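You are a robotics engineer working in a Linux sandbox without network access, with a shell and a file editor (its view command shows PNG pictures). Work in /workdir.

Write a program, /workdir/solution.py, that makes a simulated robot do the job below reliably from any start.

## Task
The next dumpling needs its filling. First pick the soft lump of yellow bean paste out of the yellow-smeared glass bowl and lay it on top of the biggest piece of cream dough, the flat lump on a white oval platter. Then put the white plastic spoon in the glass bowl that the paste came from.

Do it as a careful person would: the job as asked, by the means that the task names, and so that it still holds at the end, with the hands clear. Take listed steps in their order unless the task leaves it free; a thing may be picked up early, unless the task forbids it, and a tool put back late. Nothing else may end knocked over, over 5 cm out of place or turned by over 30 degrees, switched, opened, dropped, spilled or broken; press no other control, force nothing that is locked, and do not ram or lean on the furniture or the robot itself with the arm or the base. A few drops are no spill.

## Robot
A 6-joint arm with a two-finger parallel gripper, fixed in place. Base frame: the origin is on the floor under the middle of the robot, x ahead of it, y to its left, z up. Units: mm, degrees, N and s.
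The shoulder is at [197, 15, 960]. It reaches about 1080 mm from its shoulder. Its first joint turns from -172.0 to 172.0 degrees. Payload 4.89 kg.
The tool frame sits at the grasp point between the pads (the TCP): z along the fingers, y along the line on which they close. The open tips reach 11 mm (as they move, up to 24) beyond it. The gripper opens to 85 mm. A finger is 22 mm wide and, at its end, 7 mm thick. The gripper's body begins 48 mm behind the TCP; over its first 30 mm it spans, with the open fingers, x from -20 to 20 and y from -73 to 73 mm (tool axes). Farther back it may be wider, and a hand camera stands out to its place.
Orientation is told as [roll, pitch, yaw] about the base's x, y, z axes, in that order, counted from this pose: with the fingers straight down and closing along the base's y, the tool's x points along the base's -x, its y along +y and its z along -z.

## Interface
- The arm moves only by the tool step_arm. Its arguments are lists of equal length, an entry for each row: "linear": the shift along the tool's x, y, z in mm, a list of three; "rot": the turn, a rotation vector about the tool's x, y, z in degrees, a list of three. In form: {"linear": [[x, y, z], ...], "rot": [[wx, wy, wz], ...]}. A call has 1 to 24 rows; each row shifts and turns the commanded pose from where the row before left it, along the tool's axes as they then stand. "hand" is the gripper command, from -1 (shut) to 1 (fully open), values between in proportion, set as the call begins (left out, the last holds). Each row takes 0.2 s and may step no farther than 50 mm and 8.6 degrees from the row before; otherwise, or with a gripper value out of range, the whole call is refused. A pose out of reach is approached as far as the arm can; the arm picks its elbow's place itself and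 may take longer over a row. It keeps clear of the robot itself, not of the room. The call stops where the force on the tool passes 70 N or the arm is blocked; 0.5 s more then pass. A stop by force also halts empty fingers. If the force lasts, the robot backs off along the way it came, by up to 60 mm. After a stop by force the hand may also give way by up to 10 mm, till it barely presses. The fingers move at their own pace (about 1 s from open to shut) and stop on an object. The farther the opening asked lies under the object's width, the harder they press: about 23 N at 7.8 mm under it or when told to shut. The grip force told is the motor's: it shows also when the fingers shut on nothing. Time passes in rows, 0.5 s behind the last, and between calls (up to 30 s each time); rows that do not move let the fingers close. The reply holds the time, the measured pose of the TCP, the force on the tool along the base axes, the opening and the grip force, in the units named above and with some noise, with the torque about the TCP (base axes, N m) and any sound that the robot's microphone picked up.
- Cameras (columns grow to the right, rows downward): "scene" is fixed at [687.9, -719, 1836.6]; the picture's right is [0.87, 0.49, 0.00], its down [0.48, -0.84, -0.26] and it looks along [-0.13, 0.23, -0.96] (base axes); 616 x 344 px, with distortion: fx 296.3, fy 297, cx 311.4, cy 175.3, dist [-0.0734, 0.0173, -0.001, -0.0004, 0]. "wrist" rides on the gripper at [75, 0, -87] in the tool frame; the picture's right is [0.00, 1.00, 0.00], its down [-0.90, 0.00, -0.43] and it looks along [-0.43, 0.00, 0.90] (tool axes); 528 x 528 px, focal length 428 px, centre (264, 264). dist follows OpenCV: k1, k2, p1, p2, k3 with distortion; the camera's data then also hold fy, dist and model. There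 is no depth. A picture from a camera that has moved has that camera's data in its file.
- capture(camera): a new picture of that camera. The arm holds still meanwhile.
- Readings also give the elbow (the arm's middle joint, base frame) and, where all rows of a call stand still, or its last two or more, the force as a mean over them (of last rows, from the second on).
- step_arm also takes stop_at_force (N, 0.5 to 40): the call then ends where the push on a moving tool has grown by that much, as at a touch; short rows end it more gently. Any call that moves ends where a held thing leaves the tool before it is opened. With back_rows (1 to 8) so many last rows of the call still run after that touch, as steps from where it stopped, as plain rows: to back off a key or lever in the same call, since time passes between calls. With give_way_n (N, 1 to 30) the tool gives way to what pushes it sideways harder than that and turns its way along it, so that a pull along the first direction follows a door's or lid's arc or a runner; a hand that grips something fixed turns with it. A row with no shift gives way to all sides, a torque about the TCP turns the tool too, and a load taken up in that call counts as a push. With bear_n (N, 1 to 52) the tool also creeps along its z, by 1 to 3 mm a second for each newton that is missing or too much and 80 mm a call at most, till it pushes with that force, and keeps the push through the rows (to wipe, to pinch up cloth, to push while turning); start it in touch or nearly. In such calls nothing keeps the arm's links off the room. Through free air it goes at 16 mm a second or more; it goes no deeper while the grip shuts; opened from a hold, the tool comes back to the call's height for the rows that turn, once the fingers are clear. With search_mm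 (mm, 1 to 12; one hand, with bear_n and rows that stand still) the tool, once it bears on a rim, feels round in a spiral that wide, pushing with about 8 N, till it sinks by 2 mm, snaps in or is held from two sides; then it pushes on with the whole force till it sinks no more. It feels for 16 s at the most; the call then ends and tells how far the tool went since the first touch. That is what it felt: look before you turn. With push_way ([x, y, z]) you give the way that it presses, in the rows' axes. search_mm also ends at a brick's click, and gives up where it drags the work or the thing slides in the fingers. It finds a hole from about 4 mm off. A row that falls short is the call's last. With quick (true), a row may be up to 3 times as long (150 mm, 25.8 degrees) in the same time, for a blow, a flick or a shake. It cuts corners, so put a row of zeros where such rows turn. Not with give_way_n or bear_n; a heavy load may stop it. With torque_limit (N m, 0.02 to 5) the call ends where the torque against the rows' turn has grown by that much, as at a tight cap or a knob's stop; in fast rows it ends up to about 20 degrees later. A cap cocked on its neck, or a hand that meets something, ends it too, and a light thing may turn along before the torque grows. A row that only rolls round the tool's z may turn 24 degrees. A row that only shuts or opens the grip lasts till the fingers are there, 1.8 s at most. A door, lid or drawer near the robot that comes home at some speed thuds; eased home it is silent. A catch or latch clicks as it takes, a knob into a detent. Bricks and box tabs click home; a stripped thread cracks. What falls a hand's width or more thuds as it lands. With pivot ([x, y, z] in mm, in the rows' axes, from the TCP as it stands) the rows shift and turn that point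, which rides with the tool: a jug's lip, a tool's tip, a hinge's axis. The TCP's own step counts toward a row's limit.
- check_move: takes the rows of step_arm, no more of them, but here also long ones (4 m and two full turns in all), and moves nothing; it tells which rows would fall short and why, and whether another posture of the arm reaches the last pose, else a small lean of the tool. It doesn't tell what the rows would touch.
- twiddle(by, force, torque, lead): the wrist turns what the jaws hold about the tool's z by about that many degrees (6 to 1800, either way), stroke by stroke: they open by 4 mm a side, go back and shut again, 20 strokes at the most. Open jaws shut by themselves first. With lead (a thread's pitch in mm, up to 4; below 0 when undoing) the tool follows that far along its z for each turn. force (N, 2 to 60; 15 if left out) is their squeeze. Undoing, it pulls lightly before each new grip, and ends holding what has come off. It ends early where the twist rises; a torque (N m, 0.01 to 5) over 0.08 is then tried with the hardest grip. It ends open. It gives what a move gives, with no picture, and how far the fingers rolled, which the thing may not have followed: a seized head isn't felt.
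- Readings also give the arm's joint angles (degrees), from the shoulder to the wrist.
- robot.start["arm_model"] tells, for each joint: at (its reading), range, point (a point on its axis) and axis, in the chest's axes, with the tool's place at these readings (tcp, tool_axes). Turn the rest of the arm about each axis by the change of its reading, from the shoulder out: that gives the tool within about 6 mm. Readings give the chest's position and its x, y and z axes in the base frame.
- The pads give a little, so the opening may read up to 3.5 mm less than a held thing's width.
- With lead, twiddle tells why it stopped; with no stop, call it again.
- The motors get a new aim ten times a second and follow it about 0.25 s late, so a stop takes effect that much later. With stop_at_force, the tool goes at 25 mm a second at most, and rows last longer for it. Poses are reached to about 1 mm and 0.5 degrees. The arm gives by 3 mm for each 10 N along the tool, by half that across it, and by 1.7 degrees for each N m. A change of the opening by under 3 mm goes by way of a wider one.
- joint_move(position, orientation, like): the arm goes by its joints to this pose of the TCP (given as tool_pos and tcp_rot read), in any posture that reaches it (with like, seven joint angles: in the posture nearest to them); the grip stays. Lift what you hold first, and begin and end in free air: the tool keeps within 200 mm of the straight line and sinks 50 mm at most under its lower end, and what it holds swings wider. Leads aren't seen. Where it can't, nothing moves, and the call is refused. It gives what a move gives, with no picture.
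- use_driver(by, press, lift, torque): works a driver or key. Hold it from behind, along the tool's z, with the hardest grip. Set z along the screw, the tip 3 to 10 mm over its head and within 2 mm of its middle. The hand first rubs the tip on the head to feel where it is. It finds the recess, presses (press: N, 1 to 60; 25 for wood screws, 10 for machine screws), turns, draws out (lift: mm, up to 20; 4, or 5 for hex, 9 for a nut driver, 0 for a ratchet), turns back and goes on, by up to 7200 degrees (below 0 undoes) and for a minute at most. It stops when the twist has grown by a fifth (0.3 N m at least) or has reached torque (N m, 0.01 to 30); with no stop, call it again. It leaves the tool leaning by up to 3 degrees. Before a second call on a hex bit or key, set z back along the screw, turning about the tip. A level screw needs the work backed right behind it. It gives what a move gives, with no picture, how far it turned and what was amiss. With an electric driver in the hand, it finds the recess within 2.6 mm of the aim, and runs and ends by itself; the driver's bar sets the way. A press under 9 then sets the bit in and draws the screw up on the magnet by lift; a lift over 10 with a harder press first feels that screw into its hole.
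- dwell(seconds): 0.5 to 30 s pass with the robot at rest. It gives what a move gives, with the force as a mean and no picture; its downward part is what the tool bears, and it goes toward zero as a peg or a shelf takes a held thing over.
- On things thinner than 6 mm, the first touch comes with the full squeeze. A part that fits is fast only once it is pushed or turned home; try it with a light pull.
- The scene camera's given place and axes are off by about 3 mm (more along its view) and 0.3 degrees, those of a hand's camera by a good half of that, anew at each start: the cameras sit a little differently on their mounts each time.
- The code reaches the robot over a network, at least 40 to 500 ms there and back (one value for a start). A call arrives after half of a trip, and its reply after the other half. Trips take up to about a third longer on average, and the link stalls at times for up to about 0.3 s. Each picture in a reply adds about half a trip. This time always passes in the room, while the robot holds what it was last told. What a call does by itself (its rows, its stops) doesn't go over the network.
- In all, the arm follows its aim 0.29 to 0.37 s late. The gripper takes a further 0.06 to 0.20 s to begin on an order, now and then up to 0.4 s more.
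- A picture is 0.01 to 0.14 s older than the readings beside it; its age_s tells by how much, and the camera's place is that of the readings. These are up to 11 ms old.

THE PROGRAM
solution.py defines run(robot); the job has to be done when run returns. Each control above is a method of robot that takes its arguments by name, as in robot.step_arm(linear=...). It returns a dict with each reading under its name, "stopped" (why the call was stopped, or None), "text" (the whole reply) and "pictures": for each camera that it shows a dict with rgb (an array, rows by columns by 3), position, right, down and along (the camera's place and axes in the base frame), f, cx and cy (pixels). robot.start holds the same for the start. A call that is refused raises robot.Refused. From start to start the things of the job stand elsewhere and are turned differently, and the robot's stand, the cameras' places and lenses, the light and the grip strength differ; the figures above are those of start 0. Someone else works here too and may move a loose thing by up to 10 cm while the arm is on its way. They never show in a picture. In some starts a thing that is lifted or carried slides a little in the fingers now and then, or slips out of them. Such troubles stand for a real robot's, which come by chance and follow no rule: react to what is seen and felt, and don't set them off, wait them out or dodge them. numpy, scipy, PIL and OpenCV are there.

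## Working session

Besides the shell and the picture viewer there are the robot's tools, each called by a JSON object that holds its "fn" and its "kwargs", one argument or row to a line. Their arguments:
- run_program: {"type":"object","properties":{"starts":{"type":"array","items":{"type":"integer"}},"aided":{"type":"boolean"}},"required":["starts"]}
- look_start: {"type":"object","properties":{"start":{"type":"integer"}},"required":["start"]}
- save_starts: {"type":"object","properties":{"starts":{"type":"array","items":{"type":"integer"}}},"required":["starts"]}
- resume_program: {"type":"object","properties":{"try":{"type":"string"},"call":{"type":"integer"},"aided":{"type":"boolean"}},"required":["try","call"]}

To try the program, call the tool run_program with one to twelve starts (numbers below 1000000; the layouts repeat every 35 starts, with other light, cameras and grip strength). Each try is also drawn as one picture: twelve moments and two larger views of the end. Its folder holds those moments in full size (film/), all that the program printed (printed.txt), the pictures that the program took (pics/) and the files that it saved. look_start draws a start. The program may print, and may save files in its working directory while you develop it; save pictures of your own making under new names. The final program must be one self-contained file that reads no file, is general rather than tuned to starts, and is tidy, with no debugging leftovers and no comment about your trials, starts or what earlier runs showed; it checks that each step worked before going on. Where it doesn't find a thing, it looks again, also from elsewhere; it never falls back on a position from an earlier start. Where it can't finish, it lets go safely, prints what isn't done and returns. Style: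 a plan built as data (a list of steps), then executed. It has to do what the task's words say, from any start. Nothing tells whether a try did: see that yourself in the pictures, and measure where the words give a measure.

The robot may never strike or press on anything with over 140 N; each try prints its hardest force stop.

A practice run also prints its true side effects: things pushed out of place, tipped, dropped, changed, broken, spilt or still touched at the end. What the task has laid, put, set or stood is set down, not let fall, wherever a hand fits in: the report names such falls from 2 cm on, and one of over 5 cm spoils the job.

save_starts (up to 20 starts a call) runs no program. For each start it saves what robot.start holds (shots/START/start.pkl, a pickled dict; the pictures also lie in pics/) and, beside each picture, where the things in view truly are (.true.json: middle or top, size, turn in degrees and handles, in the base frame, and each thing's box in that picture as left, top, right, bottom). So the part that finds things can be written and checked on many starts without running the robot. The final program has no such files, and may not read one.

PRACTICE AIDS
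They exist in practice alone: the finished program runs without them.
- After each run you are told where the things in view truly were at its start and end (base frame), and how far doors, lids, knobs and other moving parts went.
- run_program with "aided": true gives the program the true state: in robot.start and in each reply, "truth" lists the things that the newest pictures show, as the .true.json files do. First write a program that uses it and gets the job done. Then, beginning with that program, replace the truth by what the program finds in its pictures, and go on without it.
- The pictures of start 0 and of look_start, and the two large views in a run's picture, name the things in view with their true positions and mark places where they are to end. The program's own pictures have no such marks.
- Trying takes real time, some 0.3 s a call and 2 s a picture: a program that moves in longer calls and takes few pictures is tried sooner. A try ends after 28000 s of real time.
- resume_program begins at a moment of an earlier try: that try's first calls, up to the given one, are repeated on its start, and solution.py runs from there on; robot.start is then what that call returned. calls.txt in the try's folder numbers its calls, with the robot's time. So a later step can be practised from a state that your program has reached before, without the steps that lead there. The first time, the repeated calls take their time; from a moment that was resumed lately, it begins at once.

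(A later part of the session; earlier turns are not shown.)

```bash
cd /workdir; cat dev/p4_job.py
```

```text
# ---------------------------------------------------------------- the job

HIGH_LOOK, LOW_LOOK = 300.0, 175.0      # from the hand camera to what it looks at
FREE_HEIGHT = 120.0                     # of the fingertips, when the empty hand travels
LAST_STRETCH = 12 * UP                  # every grip and release ends straight down
MARGIN = 12.0                           # wished for between the hand and the dishes
PINCH_ROOM = 11.0                       # by which the open fingers are wider than the lump
TIP_GAP = 1.2                           # under the fingertips as they pinch
ROOMY = 150.0                           # from the bowl's middle, where any pinch has room
SPOON_REST_TILT = 13.0
DRAG = 65.0                             # by which a hemmed-in spoon is drawn into the open

Option = namedtuple("Option", "cost pose entry opening closed pull", defaults=[None, 0 * UP])


class Job:
    """What is known of the room, and the steps of the job."""

    def __init__(self, robot):
        self.robot, self.arm = robot, Arm(robot)
        self.attempt = 0                # how often the step at hand has failed
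        self.counter, self.counter_felt = USUAL_COUNTER, False
        self.stone = {}
        self.scene_correction = np.zeros(3)
        self.places = {}
        self.other_dishes = np.empty((0, 3))
        self.held = None                # the thing in the hand,
        self.taken = None               # the option by which it was gripped
        self.grip = None                # and where it is in the tool frame
        self.failed = []                # poses at which a grip or a release did not work
        self.squeeze = 0.897            # opening on the paste, as a share of its width

    # ---- looking

    def view_of(self, camera, picture=None):
        picture = picture or self.robot.capture(camera=camera)["pictures"][camera]
        if camera not in self.stone:
            self.stone[camera] = stone_colour(picture["rgb"])
        if camera == "scene":
            return View(picture, self.stone[camera], self.scene_correction)
        view = View(picture, self.stone[camera])
        for side in (1, -1):
            view.hide(to_world(self.arm.pose, finger_points(self.arm.opening) * [1, side, 1]))
        return view

    def look_pose(self, target, distance, side=0.0):
        past_lump = 22 if self.held is PASTE else 0
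        seen_at = CAMERA_AT + [past_lump, side, 0] + distance * SIGHT
        for tilt in range(-5, 46, 3):
            pose = Pose(np.zeros(3), self.arm.outward(target), tilt)
            pose = shifted(pose, target - to_world(pose, seen_at))
            if self.arm.reaches(pose):
                return pose
        return None

    def look(self, target, distance=HIGH_LOOK, side=0.0):
        pose = self.look_pose(target, distance, side)
        if pose is None:
            raise Setback("the place to look at is out of reach")
        self.arm.travel(pose, 25.0 if self.held else 40.0)
        view = self.view_of("wrist")
        if self.held is PASTE:
            half = self.arm.opening / 2
            view.hide(to_world(self.arm.pose, list(product((-22, 22), (-half, half), (12, 28)))))
        return view

    def expected(self, thing):
        """Where the thing was last seen; failing that, at the dough or amid the fixed picture."""
        picture = self.robot.start["pictures"]["scene"]
        middle = level_crossing(np.array(picture["position"]), np.array(picture["along"]),
                                self.counter)
        return at_height(self.places.get(thing, self.places.get(DOUGH, middle)),
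                         self.counter + thing.height)

    def spot(self, thing, view, near, radius):
        """Look for the thing in this view and note its place."""
        found = thing.find(view, near, radius)
        if found:
            self.places[thing] = found.at
        return found

    def spot_in_scene(self, thing, scene):
        return self.spot(thing, scene, self.expected(thing), thing.range)

    def spot_by_hand(self, thing, near, radius):
        if not self.look_pose(near, HIGH_LOOK):
            return None
        self.rise(FREE_HEIGHT)
        return self.spot(thing, self.look(near), near, radius)

    def search(self, thing):
        """Look for a missing thing from all round, and wherever the fixed camera hints at it."""
        middle = self.expected(thing)
        for shift in [0 * UP, *(160 * direction(np.arange(0, 360, 60)))]:
            if self.spot_by_hand(thing, middle + shift, 150):
                return
            hint = thing.find(self.view_of("scene"), middle, thing.range)
            if hint and self.spot_by_hand(thing, at_height(hint.at, middle[2]), 60):
                return
        raise Setback(f"the {thing.name} is not to be seen")

    def locate(self, thing, distance=HIGH_LOOK):
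        """Bring the thing into the middle of the hand camera's view; returns it and the view."""
        if thing not in self.places:
            self.search(thing)
        for side in (0, 0, 30, -30):
            aim = self.places[thing]
            view = self.look(aim, distance, side)
            found = self.spot(thing, view, aim, 120)
            if found and apart(found.at, aim) < 30:
                return found, view
            if not found:
                self.search(thing)
                distance = HIGH_LOOK
        raise Setback(f"the {thing.name} cannot be seen clearly")

    def look_past_glass(self, target, side):
        """Look from beside the target, on the side away from the bowl."""
        across = direction(self.arm.outward(target) + 90)
        return self.look(target, side=np.copysign(side, (self.expected(BOWL) - target) @ across))

    def second_look(self, view, target):
        """Note the bowl if this view has it, then look from beside."""
        self.spot(BOWL, view, at_height(target, self.counter + BOWL_HEIGHT), 190)
        return self.look_past_glass(target, 70)

    def lies_at(self, thing, support, height, leeway):
        """Whether the thing, taken to be at this height, lies at the middle of its support."""
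        self.rise(FREE_HEIGHT)
        found, view = self.locate(thing)
        middle = self.expected(support)
        if apart(found.at, middle) > 150:
            return False
        under = self.spot(support, view, middle, 120) or self.locate(support)[0]
        if apart(under.at, middle) < 15:    # not moved, and it was seen better while bare
            self.places[support] = middle
        resting = level_crossing(view.eye, found.at - view.eye, self.counter + height)
        return apart(resting, self.places[support]) < leeway

    # ---- choosing and making moves

    def dishes(self):
        bowl = [bowl_wall(self.expected(BOWL))] if BOWL in self.places else []
        return cKDTree(np.concatenate([self.other_dishes, *bowl]))

    def choose(self, options, dearest=np.inf):
        """The cheapest option in reach, counting want of room and likeness to failed ones."""
        dishes = self.dishes()
        best, least = None, dearest
        for option in sorted(options, key=lambda option: option.cost):
            pose = option.pose
            if option.cost >= least:
                break
            way = [pose, shifted(pose, option.pull)]
            way += [backed(shifted(pose, LAST_STRETCH), back) for back in (0, 20, 40, 70)]
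            if not all(map(self.arm.reaches, way + self.arm.line_to(option.entry, 40))):
                continue
            hand = hand_points(option.opening)
            room = dishes.query(np.concatenate([to_world(stop, hand) for stop in way]),
                                distance_upper_bound=MARGIN)[0].min()
            repeats = sum(alike(pose, failed) for failed in self.failed)
            cost = option.cost + 8 * max(MARGIN - room, 0) + 40 * repeats
            if room > 3 and cost < least:
                best, least = option, cost
        if best is None:
            raise Setback("there is no way to get the hand there")
        return best

    def raised(self, pose, height):
        """The pose drawn back along the fingers till their tips are so high over the counter."""
        lack = self.counter + height - tips_height(pose, self.arm.opening)
        return backed(pose, max(lack, 0) / np.cos(np.radians(pose.tilt)))

    def rise(self, height, step=20.0):
        goal = self.arm.drawn_in(self.raised(self.arm.aim, height))
        if np.linalg.norm(goal.at - self.arm.aim.at) > 2:
            self.arm.move(goal, step)

    def pick_option(self, cost, pose, opening, closed=None):
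        entry = self.raised(shifted(pose, LAST_STRETCH), FREE_HEIGHT)
        return Option(cost, pose, entry, opening, closed)

    def hover(self, option):
        """Come down along the fingers to a little short of a grip, and look from there."""
        self.arm.set_opening(option.opening)
        self.arm.move(option.entry)
        if self.arm.feel(backed(shifted(option.pose, LAST_STRETCH), 50), 4.0, 5.0):
            self.failed.append(option.pose)
            raise Setback("something is in the hand's way")
        return self.view_of("wrist")

    def lower(self, pose, force, overshoot):
        """Go on to the pose and past it until a touch; returns how far above it that came."""
        touched = (self.arm.feel(shifted(pose, LAST_STRETCH), force + 1, 5.0)
                   or self.arm.feel(shifted(pose, -overshoot * UP), force, 2.0))
        return self.arm.pose.at[2] - pose.at[2] if touched else None

    def release(self, opening):
        self.arm.set_opening(opening)
        self.held = None
        self.rise(FREE_HEIGHT, 15.0)

    def put_back(self):
        """Set down what is in the hand where it was taken."""
        self.arm.travel(self.taken.entry, 25.0)
        self.arm.feel(self.taken.pose, 1.5)
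        self.release(self.taken.opening)

    def lost(self, resume):
        thing, self.held = self.held, None
        self.places[thing] = at_height(self.arm.pose.at, self.counter + thing.height)
        return Setback(f"the {thing.name} is not in the hand", resume)

    # ---- the steps: the room

    def survey(self):
        """Measure the counter's height and take everything's place from the fixed camera."""
        picture = self.robot.start["pictures"]["scene"]
        scene = self.view_of("scene", picture)
        if not self.spot_in_scene(PASTE, scene):
            self.spot_in_scene(DOUGH, scene)
            self.search(PASTE)
        middle = at_height(self.expected(PASTE), self.counter)
        views = [self.look(middle, HIGH_LOOK + 30 * (1 + self.attempt), side) for side in (40, -40)]
        self.counter = counter_height(views, middle)
        self.places[PASTE] = self.expected(PASTE)
        rough = self.spot_in_scene(PASTE, scene)
        exact = rough and find_lump(views[1], rough.at, 20)
        if exact:
            self.scene_correction = exact.at - rough.at
            scene = self.view_of("scene", picture)
        for thing in (PASTE, DOUGH, BOWL, SPOON):
            self.spot_in_scene(thing, scene)
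        rims = find_rims(scene, at_height(middle, self.counter + BOWL_HEIGHT), 450)
        bowls = [bowl_wall(at) for at, _ in rims if apart(at, self.expected(BOWL)) > 30]
        platter = at_height(self.expected(DOUGH), self.counter + PLATTER_HEIGHT)
        self.other_dishes = np.concatenate([find_platter_rim(scene, platter), *bowls])

    def correct_heights(self, by):
        """The first touch tells by how much the hand camera misjudges heights."""
        self.counter, self.counter_felt = self.counter + by, True
        self.places = {thing: at + by * UP for thing, at in self.places.items()}

    # ---- the steps: the paste

    def way_out(self, lump):
        """A short shift away from the bowl, to where an upright pinch has room and is in reach."""
        axis, dishes = long_axis(lump.outline), self.dishes()
        opening = breadth(lump.outline, axis) + PINCH_ROOM
        upright = backed(Pose(lump.at, axis, 0), tip_reach(opening) - LUMP_MIDDLE)
        hand = to_world(upright, hand_points(opening))
        aloft = Pose(upright.at + FREE_HEIGHT * UP, self.arm.outward(lump.at), 0)

        def merit(shift):
            room = dishes.query(hand + shift, distance_upper_bound=2 * MARGIN)[0].min()
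            spare = self.arm.posture(shifted(aloft, shift))[0]
            return min(room, 2 * MARGIN) + 0.3 * min(spare, 0) - 0.1 * np.linalg.norm(shift)

        ways = heading_of(lump.at - self.expected(BOWL)) + np.arange(-75, 76, 15)
        return max((length * way for length in range(20, 91, 5) for way in direction(ways)),
                   key=merit)

    def pinches(self, lump, view, may_drag):
        """Ways to pinch the lump, best upright and across it. Beside the bowl, an awkward one
        serves only to draw the lump into the open, for which a light hold will do."""
        axis, bowl = long_axis(lump.outline), self.expected(BOWL)
        cramped = may_drag and 55 < apart(lump.at, bowl) < ROOMY
        way_out, clutter = self.way_out(lump) + 1.5 * UP, find_clutter(view, lump.at)
        side_seen = LUMP_SIDE * (lump.at - view.eye) / (view.eye[2] - lump.at[2])
        for quarter, skew, tilt in product(range(4), range(-20, 21, 10), range(-30, 31, 5)):
            square, end_on = axis + 90 * quarter, quarter % 2
            heading, drag = square + skew, cramped and (end_on or abs(tilt) > 15)
            opening = breadth(lump.outline, heading) + PINCH_ROOM
            width = breadth(lump.outline, square) - abs(side_seen @ direction(square + 90))
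            closed = width * (self.squeeze - 0.14 * (end_on and not drag))
            tips = lump.at + np.clip(0.3 * tilt, -6, 6) * direction(heading)
            pose = backed(Pose(tips, heading, tilt), tip_reach(closed))
            pose = shifted(pose, (lump.at[2] - LUMP_MIDDLE - tips_height(pose, closed)) * UP)
            sight = to_world(backed(pose, 60), CAMERA_AT) - lump.at
            through_glass = (apart(lump.at + sight * BOWL_HEIGHT / sight[2], bowl) - 15
                             < BOWL_RADIUS < apart(lump.at, bowl))
            offsets = np.abs(to_tool(Pose(tips, heading, 0), clutter))
            underfoot = np.sum((offsets[:, 0] < 12) & (offsets[:, 1] < opening / 2 + 8))
            cost = (25 * end_on + 0.6 * abs(skew) + abs(tilt) + 30 * through_glass
                    + 0.25 * underfoot + 0.03 * abs(wrap(heading - self.arm.outward(lump.at))))
            yield self.pick_option(cost, pose, opening, closed)._replace(pull=way_out * drag)

    def pinch(self, may_drag):
        self.rise(FREE_HEIGHT)
        lump, view = self.locate(PASTE)
        other_view = self.second_look(view, lump.at)
        other = find_lump(other_view, lump.at, 25)
        if not other:
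            raise Setback("the paste is no longer where it was")
        at, miss = crossing([view.eye, other_view.eye], [lump.at, other.at])
        if miss > 5 or not -12 < at[2] - self.counter < 45:
            raise Setback("the two views of the paste disagree")
        self.places[PASTE] = at

        option = self.choose(self.pinches(Patch(at, lump.outline), view, may_drag))
        lump = find_lump(self.hover(option), at, 10)
        if not lump:
            raise Setback("the paste is no longer where it was")
        correction = np.clip(lump.at - at, -4, 4)       # the bowl's rim may cut off part of it
        pose = shifted(option.pose, correction)
        touch = self.lower(pose, 2.5, 15)
        if touch is None or touch > 11:
            self.failed.append(pose)
            raise Setback("the fingertips did not come down beside the paste")
        floor = tips_height(self.arm.pose, self.arm.opening)
        if not self.counter_felt:
            self.correct_heights(floor - max(at[2] - LUMP_MIDDLE - 1.5, self.counter))
        lift = floor + TIP_GAP - tips_height(self.arm.aim, option.closed)
        self.arm.move(shifted(self.arm.aim, lift * UP))
        self.arm.close_softly(option.opening - PINCH_ROOM, option.closed)
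        self.held, self.taken = PASTE, option._replace(pose=self.arm.aim)
        self.grip = to_tool(self.arm.pose, at_height(at + correction, floor + LUMP_MIDDLE))

    def grip_paste(self):
        for may_drag in (True, True, False):
            self.pinch(may_drag)
            if not self.taken.pull.any():
                return
            self.arm.feel(shifted(self.arm.aim, self.taken.pull), 4.0, 5.0)
            self.places[PASTE] = at_height(self.arm.pose.at, self.counter + LUMP_MIDDLE)
            self.release(self.taken.opening)

    def paste_in_hand(self):
        """The lump between the fingers; if it has slipped, the next pinch will be firmer."""
        view, pose = self.view_of("wrist"), self.arm.pose
        lump = find_lump(view, to_world(pose, self.grip), 18)
        if lump:
            self.grip = to_tool(pose, lump.at)
            return lump
        self.squeeze = max(self.squeeze - 0.05, 0.73)
        if self.attempt:
            self.failed.append(self.taken.pose)
        if shows_paste(view, to_world(pose, [0, 0, tip_reach(self.arm.opening)])):
            self.put_back()
            raise Setback("the paste hung loosely from the fingertips", "grip paste")
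        raise self.lost("check paste")

    def lay_paste(self):
        """Carry the lump low, and let it go just over the dough, lengthwise."""
        self.rise(BOWL_HEIGHT + 14, 10.0)
        lump, heading = self.paste_in_hand(), self.arm.pose.heading
        dough, _ = self.locate(DOUGH, LOW_LOOK)
        axis, options = long_axis(dough.outline), []
        for turn in range(-180, 180, 10):
            pose = Pose(np.zeros(3), heading + turn, self.taken.pose.tilt)
            lift = self.counter + DOUGH_TOP + 0.7 - tips_height(pose, self.arm.opening)
            pose = shifted(pose, at_height(dough.at - to_world(pose, self.grip), lift))
            cost = (breadth(lump.outline, axis - turn)
                    + 0.08 * abs(wrap(pose.heading - self.arm.pose.heading)))
            options.append(Option(cost, pose, shifted(pose, 40 * UP), self.arm.opening + 9))
        option = self.choose(options)
        self.arm.move(option.entry, 15.0)
        self.paste_in_hand()
        pose = shifted(option.pose, at_height(dough.at - to_world(option.pose, self.grip), 0))
        touch = self.lower(pose, 1.5, 0)
        if touch is not None and touch > 12:
            raise Setback("the hand was stopped above the dough")
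        self.places[PASTE] = at_height(dough.at, self.counter + DOUGH_TOP + LUMP_MIDDLE)
        self.release(option.opening)

    def check_paste(self):
        if not self.lies_at(PASTE, DOUGH, DOUGH_TOP + LUMP_MIDDLE, 12):
            raise Setback("the paste does not lie on the dough", "grip paste")

    # ---- the steps: the spoon

    def spoon_grips(self, spoon):
        """Ways to grip the handle: best at the neck, leaning as the hand must at the bowl."""
        bowl = at_height(self.expected(BOWL), self.counter + 115)
        outward = self.arm.outward(bowl)
        needed = next((tilt for tilt in range(14, 27, 2) if self.arm.reaches(
            Pose(bowl + 12 * direction(outward), outward, tilt))), 28)
        for along, opening, flip, lean in product((2, 18, 34, 52), (28, 19), (1, -1),
                                                  range(-20, 21, 2)):
            point = spoon_points(spoon, [[along, 0, 2]])[0]
            pose = Pose(point, spoon.heading + 90 - 90 * flip, flip * spoon.tilt + lean)
            cost = abs(flip * SPOON_REST_TILT + lean - needed) + along + 2 * (28 - opening)
            yield self.pick_option(cost, backed(pose, tip_reach(opening) - 10), opening)

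    def hooks(self, spoon):
        """Ways to set the shut, leaning fingertips in the spoon's hollow or behind its handle."""
        dishes, hand = self.dishes(), hand_points(0)
        for along, way, tilt in product((-42, 55), range(0, 360, 15), (-42, -32, -22, 22, 32, 42)):
            pull = DRAG * direction(way)
            edge = spoon_points(spoon, [[along, 0, -4]])[0] - 8 * direction(way)
            pose = Pose(np.zeros(3), way + 180 * (tilt > 0), tilt)
            pose = shifted(pose, edge - to_world(pose, [np.copysign(11, tilt), 0, tip_reach(0)]))
            finish = to_world(shifted(pose, pull), hand)
            if np.isinf(dishes.query(finish, distance_upper_bound=MARGIN / 2)[0]).all():
                gain = dishes.query(edge + pull + 50 * UP)[0]
                cost = (along > 0) * (20 + 60 * abs(direction(way) @ direction(spoon.heading)))
                option = self.pick_option(cost + 0.3 * abs(tilt) - gain, pose, 0.0)
                yield option._replace(pull=pull)

    def drag_spoon(self, spoon):
        """Drag the spoon away from the dish that keeps the hand from it."""
        option = self.choose(self.hooks(spoon))
        self.hover(option)
        self.lower(option.pose, 2.0, 20)
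        self.places[SPOON] = spoon.at + option.pull / 2
        self.arm.move(shifted(self.arm.aim, option.pull), 5.0, bear_n=2.0)
        self.arm.take_bearings()
        self.rise(FREE_HEIGHT)

    def uncover_spoon(self):
        """Drag the spoon out if it lies under the bowl's overhang."""
        near, bowl = at_height(self.expected(SPOON), self.counter + 5), self.expected(BOWL)
        if apart(near, bowl) < 2 * BOWL_RADIUS:
            view = self.look_past_glass(near, 110)
            view.hide(bowl_wall(bowl))
            spoon = find_spoon(view, near, 100)
            if spoon and apart(spoon.at, bowl) < BOWL_RADIUS + 10:
                self.drag_spoon(spoon)

    def note_spoon_grip(self, spoon):
        self.grip = to_tool(self.arm.pose, spoon_points(spoon, [[0, 0, 0], [50, 0, 0]])) * [1, 0, 1]

    def grip_spoon(self):
        self.rise(FREE_HEIGHT)
        self.uncover_spoon()
        spoon, view = self.locate(SPOON)
        views = [view, self.second_look(view, spoon.at)]
        spoon, score = fit_spoon(views, spoon._replace(tilt=7.0), (3, 3, 10, 2, 10))
        if score < 0.55:
            raise Setback("the two views of the spoon disagree")
        self.places[SPOON] = spoon.at
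        self.spot_in_scene(BOWL, self.view_of("scene"))

        try:
            option = self.choose(self.spoon_grips(spoon), dearest=65)
        except Setback as no_room:
            self.drag_spoon(spoon)
            raise Setback("the spoon lay too near a dish to be gripped") from no_room
        nearer, score = fit_spoon([self.hover(option)], spoon, (3, 3, 2, 2, 2))
        if score < 0.55:
            raise Setback("the spoon is no longer where it was")
        pose = shifted(option.pose, nearer.at - spoon.at)
        touch = self.lower(pose, 2.5, 9)
        if touch is not None and touch > 12:
            self.failed.append(pose)
            raise Setback("the fingertips did not come down beside the handle")
        self.arm.move(backed(self.arm.aim, 1.5))
        self.arm.set_opening(0)
        if not 4 < self.arm.opening < 15:
            self.failed.append(pose)
            self.release(option.opening)
            raise Setback("the fingers did not close on the handle")
        self.held, self.taken = SPOON, option._replace(pose=self.arm.aim)
        self.note_spoon_grip(nearer)

    def check_spoon_held(self):
        if self.arm.opening < 3:
            raise self.lost("grip spoon")

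    def lift_spoon(self):
        """Ease the spoon up and away from what its tip rests against, then lift it."""
        self.check_spoon_held()
        spoon = carried_spoon(self.arm.pose, self.grip)
        self.arm.move(shifted(self.arm.aim, 3 * direction(spoon.heading) + 15 * UP), 6.0)
        self.rise(BOWL_HEIGHT + 30)
        self.check_spoon_held()

    def put_spoon(self):
        """Lower the spoon into the bowl, lying as it will rest, until it touches."""
        self.check_spoon_held()
        self.rise(BOWL_HEIGHT + 30)
        bowl, view = self.locate(BOWL, LOW_LOOK)
        self.check_spoon_held()
        spoon, score = fit_spoon([view], carried_spoon(self.arm.pose, self.grip), (6, 6, 3, 1, 2))
        if score > (0.5 if self.attempt else 0.68):     # against glass, a faint fit misleads
            self.note_spoon_grip(spoon)

        foot, options = at_height(bowl.at, self.counter), []
        for turn, tilt in product(range(-135, 136, 15), range(-30, 43, 2)):
            pose = Pose(np.zeros(3), self.arm.outward(foot) + turn, tilt)
            spoon = carried_spoon(pose, self.grip)
            if -6 < spoon.tilt < 28:
                pose = shifted(pose, foot + resting_place(spoon) - spoon.at)
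                cost = abs(spoon.tilt - SPOON_REST_TILT) + 0.5 * abs(tilt) + 0.1 * abs(turn)
                options.append(Option(cost, pose, shifted(pose, 60 * UP), 22.0))
        option = self.choose(options)
        self.arm.move(option.entry, 15.0)
        touch = self.lower(option.pose, 1.5, 14)
        self.check_spoon_held()
        if touch is None or touch > min(18 + 6 * self.attempt, 32):
            self.failed.append(option.pose)
            self.arm.move(option.entry, 15.0)
            raise Setback("the spoon did not come to rest in the bowl")
        self.places[SPOON] = carried_spoon(self.arm.pose, self.grip).at
        self.release(option.opening)

    def check_spoon(self):
        if not self.lies_at(SPOON, BOWL, BOWL_HEIGHT / 2, 35):
            raise Setback("the spoon does not lie in the bowl", "grip spoon")

    def leave_safely(self):
        self.rise(FREE_HEIGHT)
        if self.held:
            self.put_back()


Step = namedtuple("Step", "name action goal tries")
PLAN = [
    Step("survey", Job.survey, "find the things", 3),
    Step("grip paste", Job.grip_paste, "pinch the bean paste", 8),
    Step("lay paste", Job.lay_paste, "lay it on the biggest piece of dough", 8),
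    Step("check paste", Job.check_paste, "see that it lies there", 7),
    Step("grip spoon", Job.grip_spoon, "grip the spoon", 8),
    Step("lift spoon", Job.lift_spoon, "lift it", 8),
    Step("put spoon", Job.put_spoon, "put it in the paste bowl", 10),
    Step("check spoon", Job.check_spoon, "see that it lies there", 4),
    Step("check again", Job.check_paste, "see that the paste has stayed on the dough", 3),
]


def run(robot):
    job = Job(robot)
    names = [step.name for step in PLAN]
    failures = dict.fromkeys(names, 0)
    index = 0
    while index < len(PLAN):
        step = PLAN[index]
        job.attempt = failures[step.name]
        try:
            step.action(job)
            index += 1
        except Setback as setback:
            print(f"{step.name}: {setback}")
            failures[step.name] += 1
            index = names.index(setback.resume or step.name)
            if failures[step.name] >= step.tries:
                break
    if index == len(PLAN):
        print("Done: the paste lies on the dough and the spoon in the paste bowl.")
        return
    try:
        job.leave_safely()
    except Setback as setback:
        print(f"leaving: {setback}")
    print("Not done: " + "; ".join(step.goal for step in PLAN[index:]))
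```

```bash
cd /workdir; cat dev/harness.py; cat dev/pasteonly.py; cat dev/drop.py; cat /tmp/crop.py; cat /tmp/t40.py; ls runs | tail -12; cat runs/071_start12/debug.txt | head -120
```

```text
# ---- practice harness (not part of the final program)
import pickle as _pk, time as _tm, sys as _sys, traceback as _tb, builtins as _bi
_dbg=open('debug.txt','w'); _LOG=[]
np.set_printoptions(legacy='1.25',precision=1,suppress=True,linewidth=200)
def _d(*a): _bi.print(*a,file=_dbg,flush=True)
def print(*a): _bi.print(*a); _d('PRINT',*a)
def _stack(): return '/'.join(f.name for f in _tb.extract_stack()[:-2] if f.name in vars(Job) or f.name in vars(Arm))
class _Robot:
    def __init__(s,r): s.r=r; s.start=r.start; s.Refused=r.Refused; s.last=r.start; s.truth={}; s.n=0; s.note(r.start)
    def note(s,r):
        for t in r.get('truth') or []:
            n=t['name']
            if n in('bean paste lump','dough lump','plastic spoon','glass paste bowl'):
                if n not in s.truth or np.linalg.norm(np.subtract(t['centre'],s.truth[n]['centre']))>2: _d('      TRUE',n,t['centre'],t.get('yaw'),t.get('tilt'))
                s.truth[n]=t
    def step_arm(s,**k):
        r=s.r.step_arm(**k); s.last=r; s.n+=1
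        _d(s.n,f"t={r['time_s']}",_stack(),len(k['linear']),{a:round(b,2) for a,b in k.items() if a not in('linear','rot')},r['tool_pos'],r['tcp_rot'],'w',r['grip_width'],r['grip_force'],'F',r['force'],r['stopped'] or '',[l for l in r['text'].split('\n') if 'sound' in l.lower()] or '')
        return r
    def capture(s,camera):
        r=s.r.capture(camera=camera); s.n+=1; _d(s.n,'PIC',len(_LOG),camera,_stack()); s.note(r)
        _LOG.append(dict(tag=_stack().split('/')[0],cam=camera,pic=r['pictures'][camera],truth=dict(s.truth),width=s.last['grip_width'],p=s.last['tool_pos'],rpy=s.last['tcp_rot']))
        return r
def _wrap(f,show):
    def g(*a,**k):
        r=f(*a,**k); _d('      ',f.__name__,show(a,r)); return r
    g.__name__=f.__name__; return g
_at=lambda r: None if r is None else (r.at,)+tuple(round(float(x),1) for x in r[1:] if x is not None and np.ndim(x)==0)
find_lump=_wrap(find_lump,lambda a,r:(a[1],a[2],'->',_at(r),None if r is None else np.array(cv2.minAreaRect(r.outline[:,:2].astype(np.float32))[1])))
fit_spoon=_wrap(fit_spoon,lambda a,r:(len(a[0]),_at(r[0]),round(r[1],2)))
counter_height=_wrap(counter_height,lambda a,r:r)
crossing=_wrap(crossing,lambda a,r:r)
find_rims=_wrap(find_rims,lambda a,r:[(x[:2],round(float(y),3)) for x,y in r])
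Job.spot=_wrap(Job.spot,lambda a,r:(a[1].name,a[3],a[4],'->',_at(r)))
Job.choose=_wrap(Job.choose,lambda a,r:(round(r.cost,1),_at(r.pose),round(r.opening,1),r.closed,'counter',round(a[0].counter,1)))
Job.lower=_wrap(Job.lower,lambda a,r:r)
_run=run
def run(robot):
    try: _run(_Robot(robot))
    finally: _pk.dump(_LOG,open('log.pkl','wb'))
_lc=level_crossing
def level_crossing(e,s,z):
    r=_lc(e,s,z)
    if 'lies_at' in _tb.extract_stack()[-2].name: _d('       resting',r)
    return r
del PLAN[4:]

# practice only: lose each thing once on the way
_look=Job.look; _dropped=set()
def _look2(self,target,distance=HIGH_LOOK,side=0.0):
    if self.held and self.held.name not in _dropped:
        _dropped.add(self.held.name)
        rs=np.random.default_rng(int(abs(sum(self.robot.start['tool_pos'])*10))+len(_dropped))
        way=self.arm.line_to(self.look_pose(target,distance,side),25.); f=rs.uniform(0.02,0.98)
        self.arm.move(way[int(f*len(way))],25.)
        w=self.taken.closed or 0
        self.arm.set_opening(self.arm.opening+12); self.arm.set_opening(w)
        print('DROP',self.held.name,round(f,2),self.arm.pose.at); self.arm.take_bearings()
        raise Setback('forced')
    return _look(self,target,distance,side)
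_look2.__name__='look'; Job.look=_look2
import pickle,sys,numpy as np,cv2
from PIL import Image
out=[]
for a in sys.argv[1:]:
    run,idx=a.split(':')
    L=pickle.load(open(f'/workdir/runs/{run}/log.pkl','rb'))
    for i in idx.split(','):
        im=L[int(i)]['pic']['rgb'][190:430,144:384].copy()
        im=cv2.resize(im,(360,360),interpolation=cv2.INTER_CUBIC)
        cv2.putText(im,f"{run}:{i} w{L[int(i)]['width']}",(4,14),0,0.45,(255,0,0),1)
        out.append(im)
while len(out)%4: out.append(np.zeros_like(out[0]))
Image.fromarray(np.vstack([np.hstack(out[i:i+4]) for i in range(0,len(out),4)])).save('/tmp/a.png')
import pickle,sys,glob,re
exec(open('/workdir/dev/p1_geometry.py').read())
np.set_printoptions(legacy='1.25',precision=1,suppress=True,linewidth=200)
pat=sys.argv[1]
for r in sorted(glob.glob('/workdir/runs/'+pat+'_start*')):
    try: L=pickle.load(open(r+"/log.pkl","rb"))
    except Exception: continue
    try: t=open(r+'/debug.txt').read()
    except Exception: continue
    Q=[(to_tool(Pose(np.array(l['p']),l['rpy'][2],-l['rpy'][1]),np.array(l['truth']['bean paste lump']['centre']))-[0,0,tip_reach(l['width'])],l['width']) for l in L if l['tag']=='lay_paste' and 'bean paste lump' in l['truth']]
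    ch=re.findall(r'choose \(([\d.]+), \(array\(.*?\), ([-\d.]+), ([-\d.]+)\), ([\d.]+), ([\d.]+),',t)
    end=[l for l in L if l['tag']=='check_paste' and 'bean paste lump' in l['truth'] and 'dough lump' in l['truth']]
    e=np.subtract(end[-1]['truth']['bean paste lump']['centre'],end[-1]['truth']['dough lump']['centre']) if end else None
    print(r.split('/')[-1],[(c[2],c[3],c[4][:4]) for c in ch],'w',Q[0][1] if Q else None,'beyond tip',np.array([q[0][2] for q in Q]),'end',e,'LOST' if 'paste is not in' in t else '')
070_start12
070_start148
070_start19
070_start82
071_start12
071_start124
071_start148
071_start19
071_start20
071_start47
071_start5
071_start82
      TRUE bean paste lump [706.0, -595.0, 805.0] None None
      TRUE dough lump [712.0, -313.0, 810.0] None None
      TRUE plastic spoon [824.0, -334.0, 823.0] -174.0 14
      TRUE glass paste bowl [619.0, -658.0, 832.0] -3.0 0
       spot ('bean paste', array([ 613.8, -414.4,  805.5]), 750, '->', (array([ 710.3, -596.2,  805.5]),))
1 t=4.4 survey/look/travel/move/send 13 {} [653.8, -594.9, 1023.5] [-0.1, -0.8, -42.3] w 84.9 0.1 F [-0.8, -0.2, -0.5]  
2 PIC 0 wrist survey/look/view_of
3 t=6.6 survey/look/travel/move/send 4 {} [708.5, -540.7, 1022.0] [-0.2, -0.8, -42.3] w 84.9 0.1 F [0.3, -0.2, 0.3]  
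4 PIC 1 wrist survey/look/view_of
       counter_height 804.5
       spot ('bean paste', array([ 710.3, -596.2,  810. ]), 750, '->', (array([ 710.2, -595.6,  810. ]),))
       find_lump (array([ 710.2, -595.6,  810. ]), 20, '->', (array([ 704. , -594.3,  810. ]),), array([21.3, 36.7]))
       spot ('bean paste', array([ 710.2, -595.6,  810. ]), 750, '->', (array([ 704. , -594.5,  810. ]),))
       spot ('big piece of dough', array([ 614. , -414.7,  816.5]), 750, '->', (array([ 709.6, -314.5,  816.5]),))
       find_rims [(array([ 619.6, -655. ]), 0.16), (array([ 954.1, -611.5]), 0.0)]
       spot ('paste bowl', array([ 709.6, -314.5,  868.5]), 750, '->', (array([ 619.6, -655. ,  868.5]),))
       fit_spoon (1, (array([ 821.4, -333.4,  821.6]), 8.5, -4.5), 0.89)
       spot ('spoon', array([ 709.6, -314.5,  824.5]), 260, '->', (array([ 821.4, -333.4,  821.6]), 8.5, -4.5))
       find_rims [(array([ 618.8, -656.2]), 0.159), (array([ 953.3, -612.7]), -0.0)]
5 t=14.8 grip_paste/pinch/locate/look/travel/move/send 4 {} [683.0, -575.3, 1005.0] [-0.1, -0.8, -42.8] w 84.9 0.0 F [0.0, 0.3, -0.9]  
6 PIC 2 wrist grip_paste/pinch/locate/look/view_of
       spot ('bean paste', array([ 704. , -594.5,  810. ]), 120, '->', (array([ 703.7, -594.2,  810. ]),))
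       find_rims [(array([ 617.2, -658.2]), 0.091), (array([ 768.7, -433.2]), 0.0)]
       spot ('paste bowl', array([ 703.7, -594.2,  868.5]), 190, '->', (array([ 617.2, -658.2,  868.5]),))
7 t=17.2 grip_paste/pinch/second_look/look_past_glass/look/travel/move/send 4 {} [728.9, -524.5, 1004.7] [-0.1, -0.8, -42.8] w 84.9 0.0 F [0.2, -0.6, 0.7]  
8 PIC 3 wrist grip_paste/pinch/second_look/look_past_glass/look/view_of
       find_lump (array([ 703.7, -594.2,  810. ]), 25, '->', (array([ 703.9, -594.1,  810. ]),), array([21.4, 36.5]))
       crossing (array([ 704. , -594.5,  808.9]), 0.05860186681554281)
       choose (53.6, (array([ 705.3, -592.9,  829.3]), 232.0, 20.0), 46.5, 29.584694290947887, 'counter', 804.5)
9 t=20.2 grip_paste/pinch/hover/set_opening 1 {'hand': 0.09} [728.8, -524.6, 1004.8] [-0.1, -0.8, -42.8] w 46.3 0.1 F [0.1, -0.5, 0.3]  
10 t=24.1 grip_paste/pinch/hover/move/send 15 {} [727.1, -564.5, 938.5] [-0.1, -20.2, -127.7] w 46.3 0.1 F [1.3, -0.9, 0.3]  
11 t=27.5 grip_paste/pinch/hover/feel/send 13 {'stop_at_force': 4.0} [716.5, -579.1, 888.8] [-0.1, -20.2, -127.6] w 46.3 0.0 F [0.3, -0.2, 0.0]  
12 PIC 4 wrist grip_paste/pinch/hover/view_of
       find_lump (array([ 704. , -594.5,  808.9]), 10, '->', (array([ 707.5, -592. ,  808.9]),), array([26.7, 35.6]))
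13 t=31.2 grip_paste/pinch/lower/feel/send 12 {'stop_at_force': 3.5} [708.5, -590.3, 841.1] [-0.1, -20.2, -127.6] w 46.3 0.0 F [0.2, 0.3, 0.4]  
14 t=34.2 grip_paste/pinch/lower/feel/send 16 {'stop_at_force': 2.5} [709.3, -589.0, 824.0] [-0.1, -20.2, -127.6] w 46.3 0.2 F [0.3, 0.8, 0.3] stopped in row 11: the force on the tool changed by as much as was asked; the commanded pose now lies on the row's line, as far along as the tool got 
       lower -5.295774028520555
15 t=35.6 grip_paste/pinch/move/send 3 {} [708.5, -589.4, 827.1] [-0.1, -20.2, -127.6] w 46.3 0.1 F [-0.4, -0.2, -1.0]  
16 t=37.1 grip_paste/pinch/close_softly/set_opening 1 {'hand': -0.22} [708.6, -589.4, 827.0] [-0.1, -20.2, -128.1] w 33.6 0.4 F [0.2, -0.8, -0.6]  
17 t=38.4 grip_paste/pinch/close_softly/set_opening 1 {'hand': -0.0} [708.6, -589.4, 827.0] [-0.1, -20.2, -128.1] w 42.2 0.0 F [0.2, 0.4, 0.7]  
18 t=39.8 grip_paste/pinch/close_softly/set_opening 1 {'hand': -0.26} [708.5, -589.4, 827.0] [-0.1, -20.2, -128.1] w 31.1 0.4 F [0.2, 0.0, 0.4]  
19 t=41.1 grip_paste/pinch/close_softly/set_opening 1 {'hand': -0.05} [708.5, -589.4, 827.0] [-0.1, -20.2, -128.1] w 40.2 0.1 F [-0.2, -0.1, 0.2]  
20 t=46.9 grip_paste/pinch/close_softly/set_opening 1 {'hand': -0.3} [708.5, -589.4, 827.0] [-0.1, -20.2, -128.1] w 29.5 0.2 F [-0.5, -0.6, 1.0]  
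21 t=50.6 grip_paste/feel/send 14 {'stop_at_force': 4.0} [759.4, -570.0, 829.5] [-0.1, -20.2, -128.1] w 29.5 0.1 F [-0.2, -1.1, -0.1]  
22 t=52.0 grip_paste/release/set_opening 1 {'hand': 0.09} [759.4, -570.0, 829.5] [-0.1, -20.2, -128.1] w 46.3 0.0 F [0.5, -0.3, 0.5]  
23 t=55.1 grip_paste/release/rise/move/send 11 {} [770.0, -525.3, 943.7] [-0.1, -20.2, -128.1] w 46.3 0.0 F [-0.4, -0.2, 0.3]  
24 t=59.0 grip_paste/pinch/locate/look/travel/move/send 15 {} [727.5, -545.5, 998.8] [0.2, -4.1, -39.4] w 46.3 0.1 F [0.1, 0.6, 0.1]  
25 PIC 5 wrist grip_paste/pinch/locate/look/view_of
      TRUE bean paste lump [753.0, -578.0, 805.0] None None
       spot ('bean paste', array([ 759.4, -570. ,  805.4]), 120, '->', (array([ 752.6, -577.8,  805.4]),))
       find_rims [(array([ 618.1, -659.8]), 0.006), (array([ 775.6, -430.3]), 0.0)]
       spot ('paste bowl', array([ 752.6, -577.8,  863.9]), 190, '->', None)
26 t=61.2 grip_paste/pinch/second_look/look_past_glass/look/travel/move/send 4 {} [766.9, -499.6, 998.6] [0.2, -4.1, -39.9] w 46.3 0.0 F [-0.5, -0.3, 0.1]  
27 PIC 6 wrist grip_paste/pinch/second_look/look_past_glass/look/view_of
       find_lump (array([ 752.6, -577.8,  805.4]), 25, '->', (array([ 752.1, -578.2,  805.4]),), array([22.1, 36. ]))
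       crossing (array([ 751.6, -577. ,  808.3]), 0.11578083741586834)
       choose (5.7, (array([ 751.3, -576.4,  827.9]), 297.0, 5.0), 33.2, 18.827964261264782, 'counter', 799.9)
28 t=63.4 grip_paste/pinch/hover/set_opening 1 {'hand': -0.22} [766.8, -499.7, 998.7] [0.3, -4.1, -40.4] w 33.7 0.0 F [-0.3, -0.5, -0.2]  
29 t=65.4 grip_paste/pinch/hover/move/send 6 {} [746.3, -568.3, 942.0] [0.1, -5.2, -63.3] w 33.7 0.1 F [0.7, -0.3, -0.8]  
30 t=68.9 grip_paste/pinch/hover/feel/send 13 {'stop_at_force': 4.0} [750.0, -572.6, 890.2] [0.1, -5.2, -63.3] w 33.3 0.0 F [-0.1, 0.2, 0.6]  
31 PIC 7 wrist grip_paste/pinch/hover/view_of
       find_lump (array([ 751.6, -577. ,  808.3]), 10, '->', (array([ 752.2, -576.4,  808.3]),), array([21.2, 35.8]))
32 t=72.5 grip_paste/pinch/lower/feel/send 12 {'stop_at_force': 3.5} [751.1, -575.8, 839.7] [0.1, -5.2, -63.3] w 33.3 0.1 F [0.4, 0.2, -0.9]  
33 t=75.4 grip_paste/pinch/lower/feel/send 16 {'stop_at_force': 2.5} [751.7, -576.7, 824.2] [0.1, -5.2, -63.3] w 33.5 0.1 F [0.7, 1.1, 0.4] stopped in row 11: the force on the tool changed by as much as was asked; the commanded pose now lies on the row's line, as far along as the tool got 
       lower -3.68050267256217
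34 t=76.9 grip_paste/pinch/move/send 3 {} [751.5, -578.3, 826.0] [0.1, -5.2, -63.3] w 33.5 0.1 F [0.4, -0.6, -0.4]  
35 t=78.2 grip_paste/pinch/close_softly/set_opening 1 {'hand': -0.51} [751.5, -578.2, 826.1] [0.1, -5.2, -63.3] w 20.5 0.3 F [0.4, -0.3, -0.1]  
36 t=79.4 grip_paste/pinch/close_softly/set_opening 1 {'hand': -0.3} [751.5, -578.2, 826.1] [0.1, -5.2, -63.3] w 29.6 0.1 F [-0.1, 1.0, 0.3]  
37 t=80.9 grip_paste/pinch/close_softly/set_opening 1 {'hand': -0.56} [751.5, -578.2, 826.1] [0.1, -5.2, -63.3] w 18.5 0.1 F [-1.1, 0.3, -0.6]  
38 t=83.7 lay_paste/rise/move/send 10 {} [750.0, -572.0, 903.4] [0.1, -5.2, -63.3] w 18.5 0.2 F [-0.2, 1.0, -1.4]  
39 PIC 8 wrist lay_paste/paste_in_hand/view_of
      TRUE bean paste lump [750.0, -572.0, 882.0] None None
       find_lump (array([ 750.7, -570.2,  882.9]), 18, '->', (array([ 749.8, -572. ,  882.9]),), array([16.1, 38. ]))
40 t=87.4 lay_paste/locate/look/travel/move/send 12 {} [748.8, -333.3, 889.4] [0.3, 5.1, -25.9] w 18.5 0.0 F [-1.0, -0.1, -0.5]  
41 PIC 9 wrist lay_paste/locate/look/view_of
      TRUE bean paste lump [745.0, -332.0, 868.0] None None
       spot ('big piece of dough', array([ 709.6, -314.5,  811.9]), 120, '->', (array([ 708.7, -314.4,  811.9]),))
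       choose (24.2, (array([ 708.9, -314.5,  842.8]), -103.3, 5.2), 27.5, None, 'counter', 799.9)
42 t=91.6 lay_paste/move/send 14 {} [708.3, -313.3, 882.9] [0.0, -4.8, -103.1] w 18.5 0.2 F [0.1, 0.5, 1.0]  
43 PIC 10 wrist lay_paste/paste_in_hand/view_of
      TRUE bean paste lump [708.0, -313.0, 861.0] None None
       find_lump (array([ 708.2, -313.1,  862.4]), 18, '->', (array([ 708.1, -313.5,  862.4]),), array([37. , 16.1]))
44 t=94.4 lay_paste/lower/feel/send 8 {'stop_at_force': 2.5} [707.5, -313.7, 857.0] [0.0, -4.8, -103.1] w 18.5 0.7 F [0.3, -0.1, -0.6]  
45 t=97.0 lay_paste/lower/feel/send 9 {'stop_at_force': 1.5} [708.9, -314.4, 843.8] [0.0, -4.8, -103.1] w 18.5 0.2 F [-0.9, 0.2, -0.7]  
       lower None
46 t=98.3 lay_paste/release/set_opening 1 {'hand': -0.35} [708.9, -314.4, 843.9] [0.0, -4.8, -103.1] w 27.6 0.0 F [0.9, 0.3, 0.2]  
47 t=101.0 lay_paste/release/rise/move/send 9 {} [709.3, -304.0, 947.3] [0.0, -4.8, -103.1] w 27.6 0.2 F [-0.7, -0.1, -0.2]  
48 t=104.6 check_paste/lies_at/locate/look/travel/move/send 14 {} [700.1, -309.7, 1020.7] [0.2, 5.0, -25.9] w 27.6 0.0 F [-0.6, 0.9, -0.9]  
49 PIC 11 wrist check_paste/lies_at/locate/look/view_of
      TRUE bean paste lump [720.0, -360.0, 811.0] None None
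       spot ('bean paste', array([ 708.7, -314.4,  822.4]), 120, '->', (array([ 716.7, -357.6,  822.4]),))
50 t=106.8 check_paste/lies_at/locate/look/travel/move/send 4 {} [708.7, -352.5, 1021.0] [0.1, 4.9, -28.6] w 27.6 0.1 F [-0.7, 0.5, 0.7]  
51 PIC 12 wrist check_paste/lies_at/locate/look/view_of
       spot ('bean paste', array([ 716.7, -357.6,  822.4]), 120, '->', (array([ 716.7, -358.4,  822.4]),))
       spot ('big piece of dough', array([ 708.7, -314.4,  811.9]), 120, '->', (array([ 708.7, -314.4,  811.9]),))
       resting [ 716.7 -358.4  822.4]
PRINT check paste: the paste does not lie on the dough
52 t=108.8 grip_paste/pinch/locate/look/travel/move/send 3 {} [708.1, -353.7, 1020.9] [0.1, 4.9, -28.6] w 27.6 0.0 F [0.8, -0.1, 0.0]  
53 PIC 13 wrist grip_paste/pinch/locate/look/view_of
       spot ('bean paste', array([ 716.7, -358.4,  822.4]), 120, '->', (array([ 716.7, -358.5,  822.4]),))
       find_rims [(array([ 714.2, -296.5]), 0.015), (array([ 781.7, -422.5]), 0.0)]
       spot ('paste bowl', array([ 716.7, -358.5,  863.9]), 190, '->', None)
54 t=111.1 grip_paste/pinch/second_look/look_past_glass/look/travel/move/send 4 {} [741.2, -292.1, 1021.2] [0.1, 4.9, -28.6] w 27.6 0.1 F [0.9, 0.3, 0.0]  
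55 PIC 14 wrist grip_paste/pinch/second_look/look_past_glass/look/view_of
       find_lump (array([ 716.7, -358.5,  822.4]), 25, '->', (array([ 717.9, -357. ,  822.4]),), array([19.5, 32. ]))
       crossing (array([ 718.7, -359.6,  814.5]), 0.32964649744648583)
       choose (11.0, (array([ 718.7, -359.6,  833.3]), 333.0, 0.0), 29.5, 16.538975113137365, 'counter', 799.9)
56 t=113.5 grip_paste/pinch/hover/set_opening 1 {'hand': -0.31} [741.2, -292.2, 1021.2] [0.1, 4.9, -28.6] w 29.4 0.1 F [-0.4, 0.1, -0.1]  
57 t=115.4 grip_paste/pinch/hover/move/send 5 {} [717.6, -359.8, 948.6] [0.4, 0.2, -26.9] w 29.4 0.0 F [0.4, -0.2, 0.4]  
58 t=118.8 grip_paste/pinch/hover/feel/send 13 {'stop_at_force': 4.0} [720.2, -358.6, 891.9] [-0.3, 0.1, -26.9] w 29.4 0.0 F [-0.8, -0.8, 0.4]  
59 PIC 15 wrist grip_paste/pinch/hover/view_of
       find_lump (array([ 718.7, -359.6,  814.5]), 10, '->', (array([ 718.5, -359.4,  814.5]),), array([19.1, 34.1]))
60 t=122.7 grip_paste/pinch/lower/feel/send 13 {'stop_at_force': 3.5} [720.2, -359.9, 842.5] [-0.3, 0.1, -26.9] w 29.4 0.2 F [0.1, -0.1, -0.4]  
61 t=125.2 grip_paste/pinch/lower/feel/send 16 {'stop_at_force': 2.5} [720.6, -360.0, 830.6] [-0.3, 0.1, -26.9] w 29.4 0.1 F [0.3, -0.3, 0.8] stopped in row 9: the force on the tool changed by as much as was asked; the commanded pose now lies on the row's line, as far along as the tool got 
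       lower -2.7019026257863743
62 t=126.7 grip_paste/pinch/move/send 3 {} [719.7, -360.4, 833.0] [0.1, -0.2, -27.4] w 29.4 0.1 F [0.0, -0.4, -0.1]  
63 t=127.9 grip_paste/pinch/close_softly/set_opening 1 {'hand': -0.61} [719.7, -360.3, 833.2] [0.1, -0.2, -27.4] w 16.8 1.0 F [0.7, 0.6, 0.5]  
64 t=130.6 lay_paste/rise/move/send 9 {} [720.0, -360.4, 903.2] [0.1, -0.2, -27.4] w 16.8 0.3 F [1.2, 0.5, 0.6]  
65 PIC 16 wrist lay_paste/paste_in_hand/view_of
      TRUE bean paste lump [720.0, -360.0, 881.0] None None
```

```bash
cd /workdir; python3 /tmp/crop.py 071_start12:8,10,11,13,15,16,17,18; sed -n 120,150p runs/071_start12/debug.txt | cut -c1-220; cat dev/stick.py; cat dev/watch.py
```

```text
      TRUE bean paste lump [720.0, -360.0, 881.0] None None
      TRUE dough lump [708.0, -339.0, 839.0] None None
       find_lump (array([ 718.8, -359.5,  882.5]), 18, '->', (array([ 719.9, -360.6,  882.5]),), array([14.5, 37.8]))
66 t=132.7 lay_paste/locate/look/travel/move/send 4 {} [746.7, -333.2, 887.3] [0.0, 4.7, -26.2] w 16.8 0.3 F [0.3, -0.8, -0.8]  
67 PIC 17 wrist lay_paste/locate/look/view_of
      TRUE bean paste lump [745.0, -332.0, 865.0] None None
      TRUE dough lump [722.0, -310.0, 826.0] None None
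       spot ('big piece of dough', array([ 708.7, -314.4,  811.9]), 120, '->', (array([ 717.3, -312.4,  811.9]),))
       choose (20.7, (array([ 717.6, -312.5,  842. ]), -87.4, -0.1), 25.8, None, 'counter', 799.9)
68 t=136.2 lay_paste/move/send 11 {} [716.7, -312.1, 882.0] [0.2, 0.1, -87.5] w 16.8 0.0 F [0.4, -0.1, 0.1]  
69 PIC 18 wrist lay_paste/paste_in_hand/view_of
      TRUE bean paste lump [717.0, -312.0, 860.0] None None
      TRUE dough lump [724.0, -304.0, 819.0] None None
       find_lump (array([ 716.5, -312. ,  861.3]), 18, '->', (array([ 717. , -310.8,  861.3]),), array([37.5, 16.9]))
70 t=139.1 lay_paste/lower/feel/send 8 {'stop_at_force': 2.5} [716.2, -313.1, 854.1] [0.2, 0.1, -87.5] w 16.8 0.2 F [0.3, 0.5, -0.7]  
71 t=141.8 lay_paste/lower/feel/send 9 {'stop_at_force': 1.5} [716.7, -313.2, 842.6] [0.2, 0.1, -87.5] w 16.8 0.1 F [0.2, -0.5, 0.7]  
       lower None
72 t=143.2 lay_paste/release/set_opening 1 {'hand': -0.39} [716.7, -313.2, 842.7] [0.2, 0.1, -87.5] w 25.4 0.0 F [0.7, 0.5, 0.0]  
73 t=145.9 lay_paste/release/rise/move/send 9 {} [717.1, -312.9, 944.9] [0.2, 0.1, -87.5] w 25.4 0.0 F [0.7, -0.4, -0.3]  
74 t=148.9 check_paste/lies_at/locate/look/travel/move/send 11 {} [707.8, -307.5, 1020.2] [0.1, 4.7, -25.6] w 25.4 0.1 F [0.1, -0.2, 0.0]  
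75 PIC 19 wrist check_paste/lies_at/locate/look/view_of
      TRUE bean paste lump [685.0, -311.0, 813.0] None None
      TRUE dough lump [725.0, -302.0, 834.0] None None
       spot ('bean paste', array([ 717.3, -312.4,  822.4]), 120, '->', (array([ 682.2, -311.5,  822.4]),))
76 t=150.9 check_paste/lies_at/locate/look/travel/move/send 3 {} [674.3, -303.7, 1019.5] [0.1, 4.7, -26.6] w 25.4 0.1 F [0.0, -0.2, 0.0]  
77 PIC 20 wrist check_paste/lies_at/locate/look/view_of
      TRUE dough lump [721.0, -302.0, 834.0] None None
       spot ('bean paste', array([ 682.2, -311.5,  822.4]), 120, '->', (array([ 681.9, -311.2,  822.4]),))
       spot ('big piece of dough', array([ 717.3, -312.4,  811.9]), 120, '->', (array([ 750.9, -266.1,  811.9]),))
       resting [ 681.9 -311.2  822.4]
PRINT check paste: the paste does not lie on the dough
REGIMES=[(0.5,19.0),(1.2,19.0),(2.5,19.0)]; N=12
def run(robot):
    global TIP_GAP
    R=_Robot(robot); job=Job(R); job.survey(); out=[]
    first=int(robot.start['tool_pos'][0]*10)%len(REGIMES)
    def true():
        R.capture(camera='wrist'); return np.array(R.truth['bean paste lump']['centre'],float)
    pin=job.pinches
    for k in range(N):
        TIP_GAP,cl=REGIMES[(k+first)%len(REGIMES)]
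        job.pinches=lambda l,c:(o._replace(closed=cl) for o in pin(l,c) if o.opening<40)
        try: job.grip_paste()
        except Setback as e: out.append(str(e)[:20]); break
        arm=job.arm; p=arm.aim; w=arm.opening
        arm.move(shifted(p,25*UP),10.0); a=true()
        arm.move(shifted(p,1.0*UP),5.0)
        arm.set_opening(w+9); job.held=None
        arm.move(backed(arm.aim,45),15.0); b=true()
        job.places[PASTE]=b
        d=apart(a,b); out.append('%s/%s:o%.0f w%.1f%s d%.0f%s'%(TIP_GAP,cl,job.taken.opening,w,' LOST' if a[2]<820 else '',d,' STUCK' if d>5 else ''))
        if b[2]>806.5: out.append('side'); break
    print(' | '.join(out)); _pk.dump(_LOG[-6:],open('log.pkl','wb'))

# practice only: a picture right after opening
_rel=Job.release
def _release(self,opening):
    self.arm.set_opening(opening); self.view_of("wrist"); self.taken=None
    self.rise(FREE_HEIGHT,15.0); self.view_of("wrist")
```

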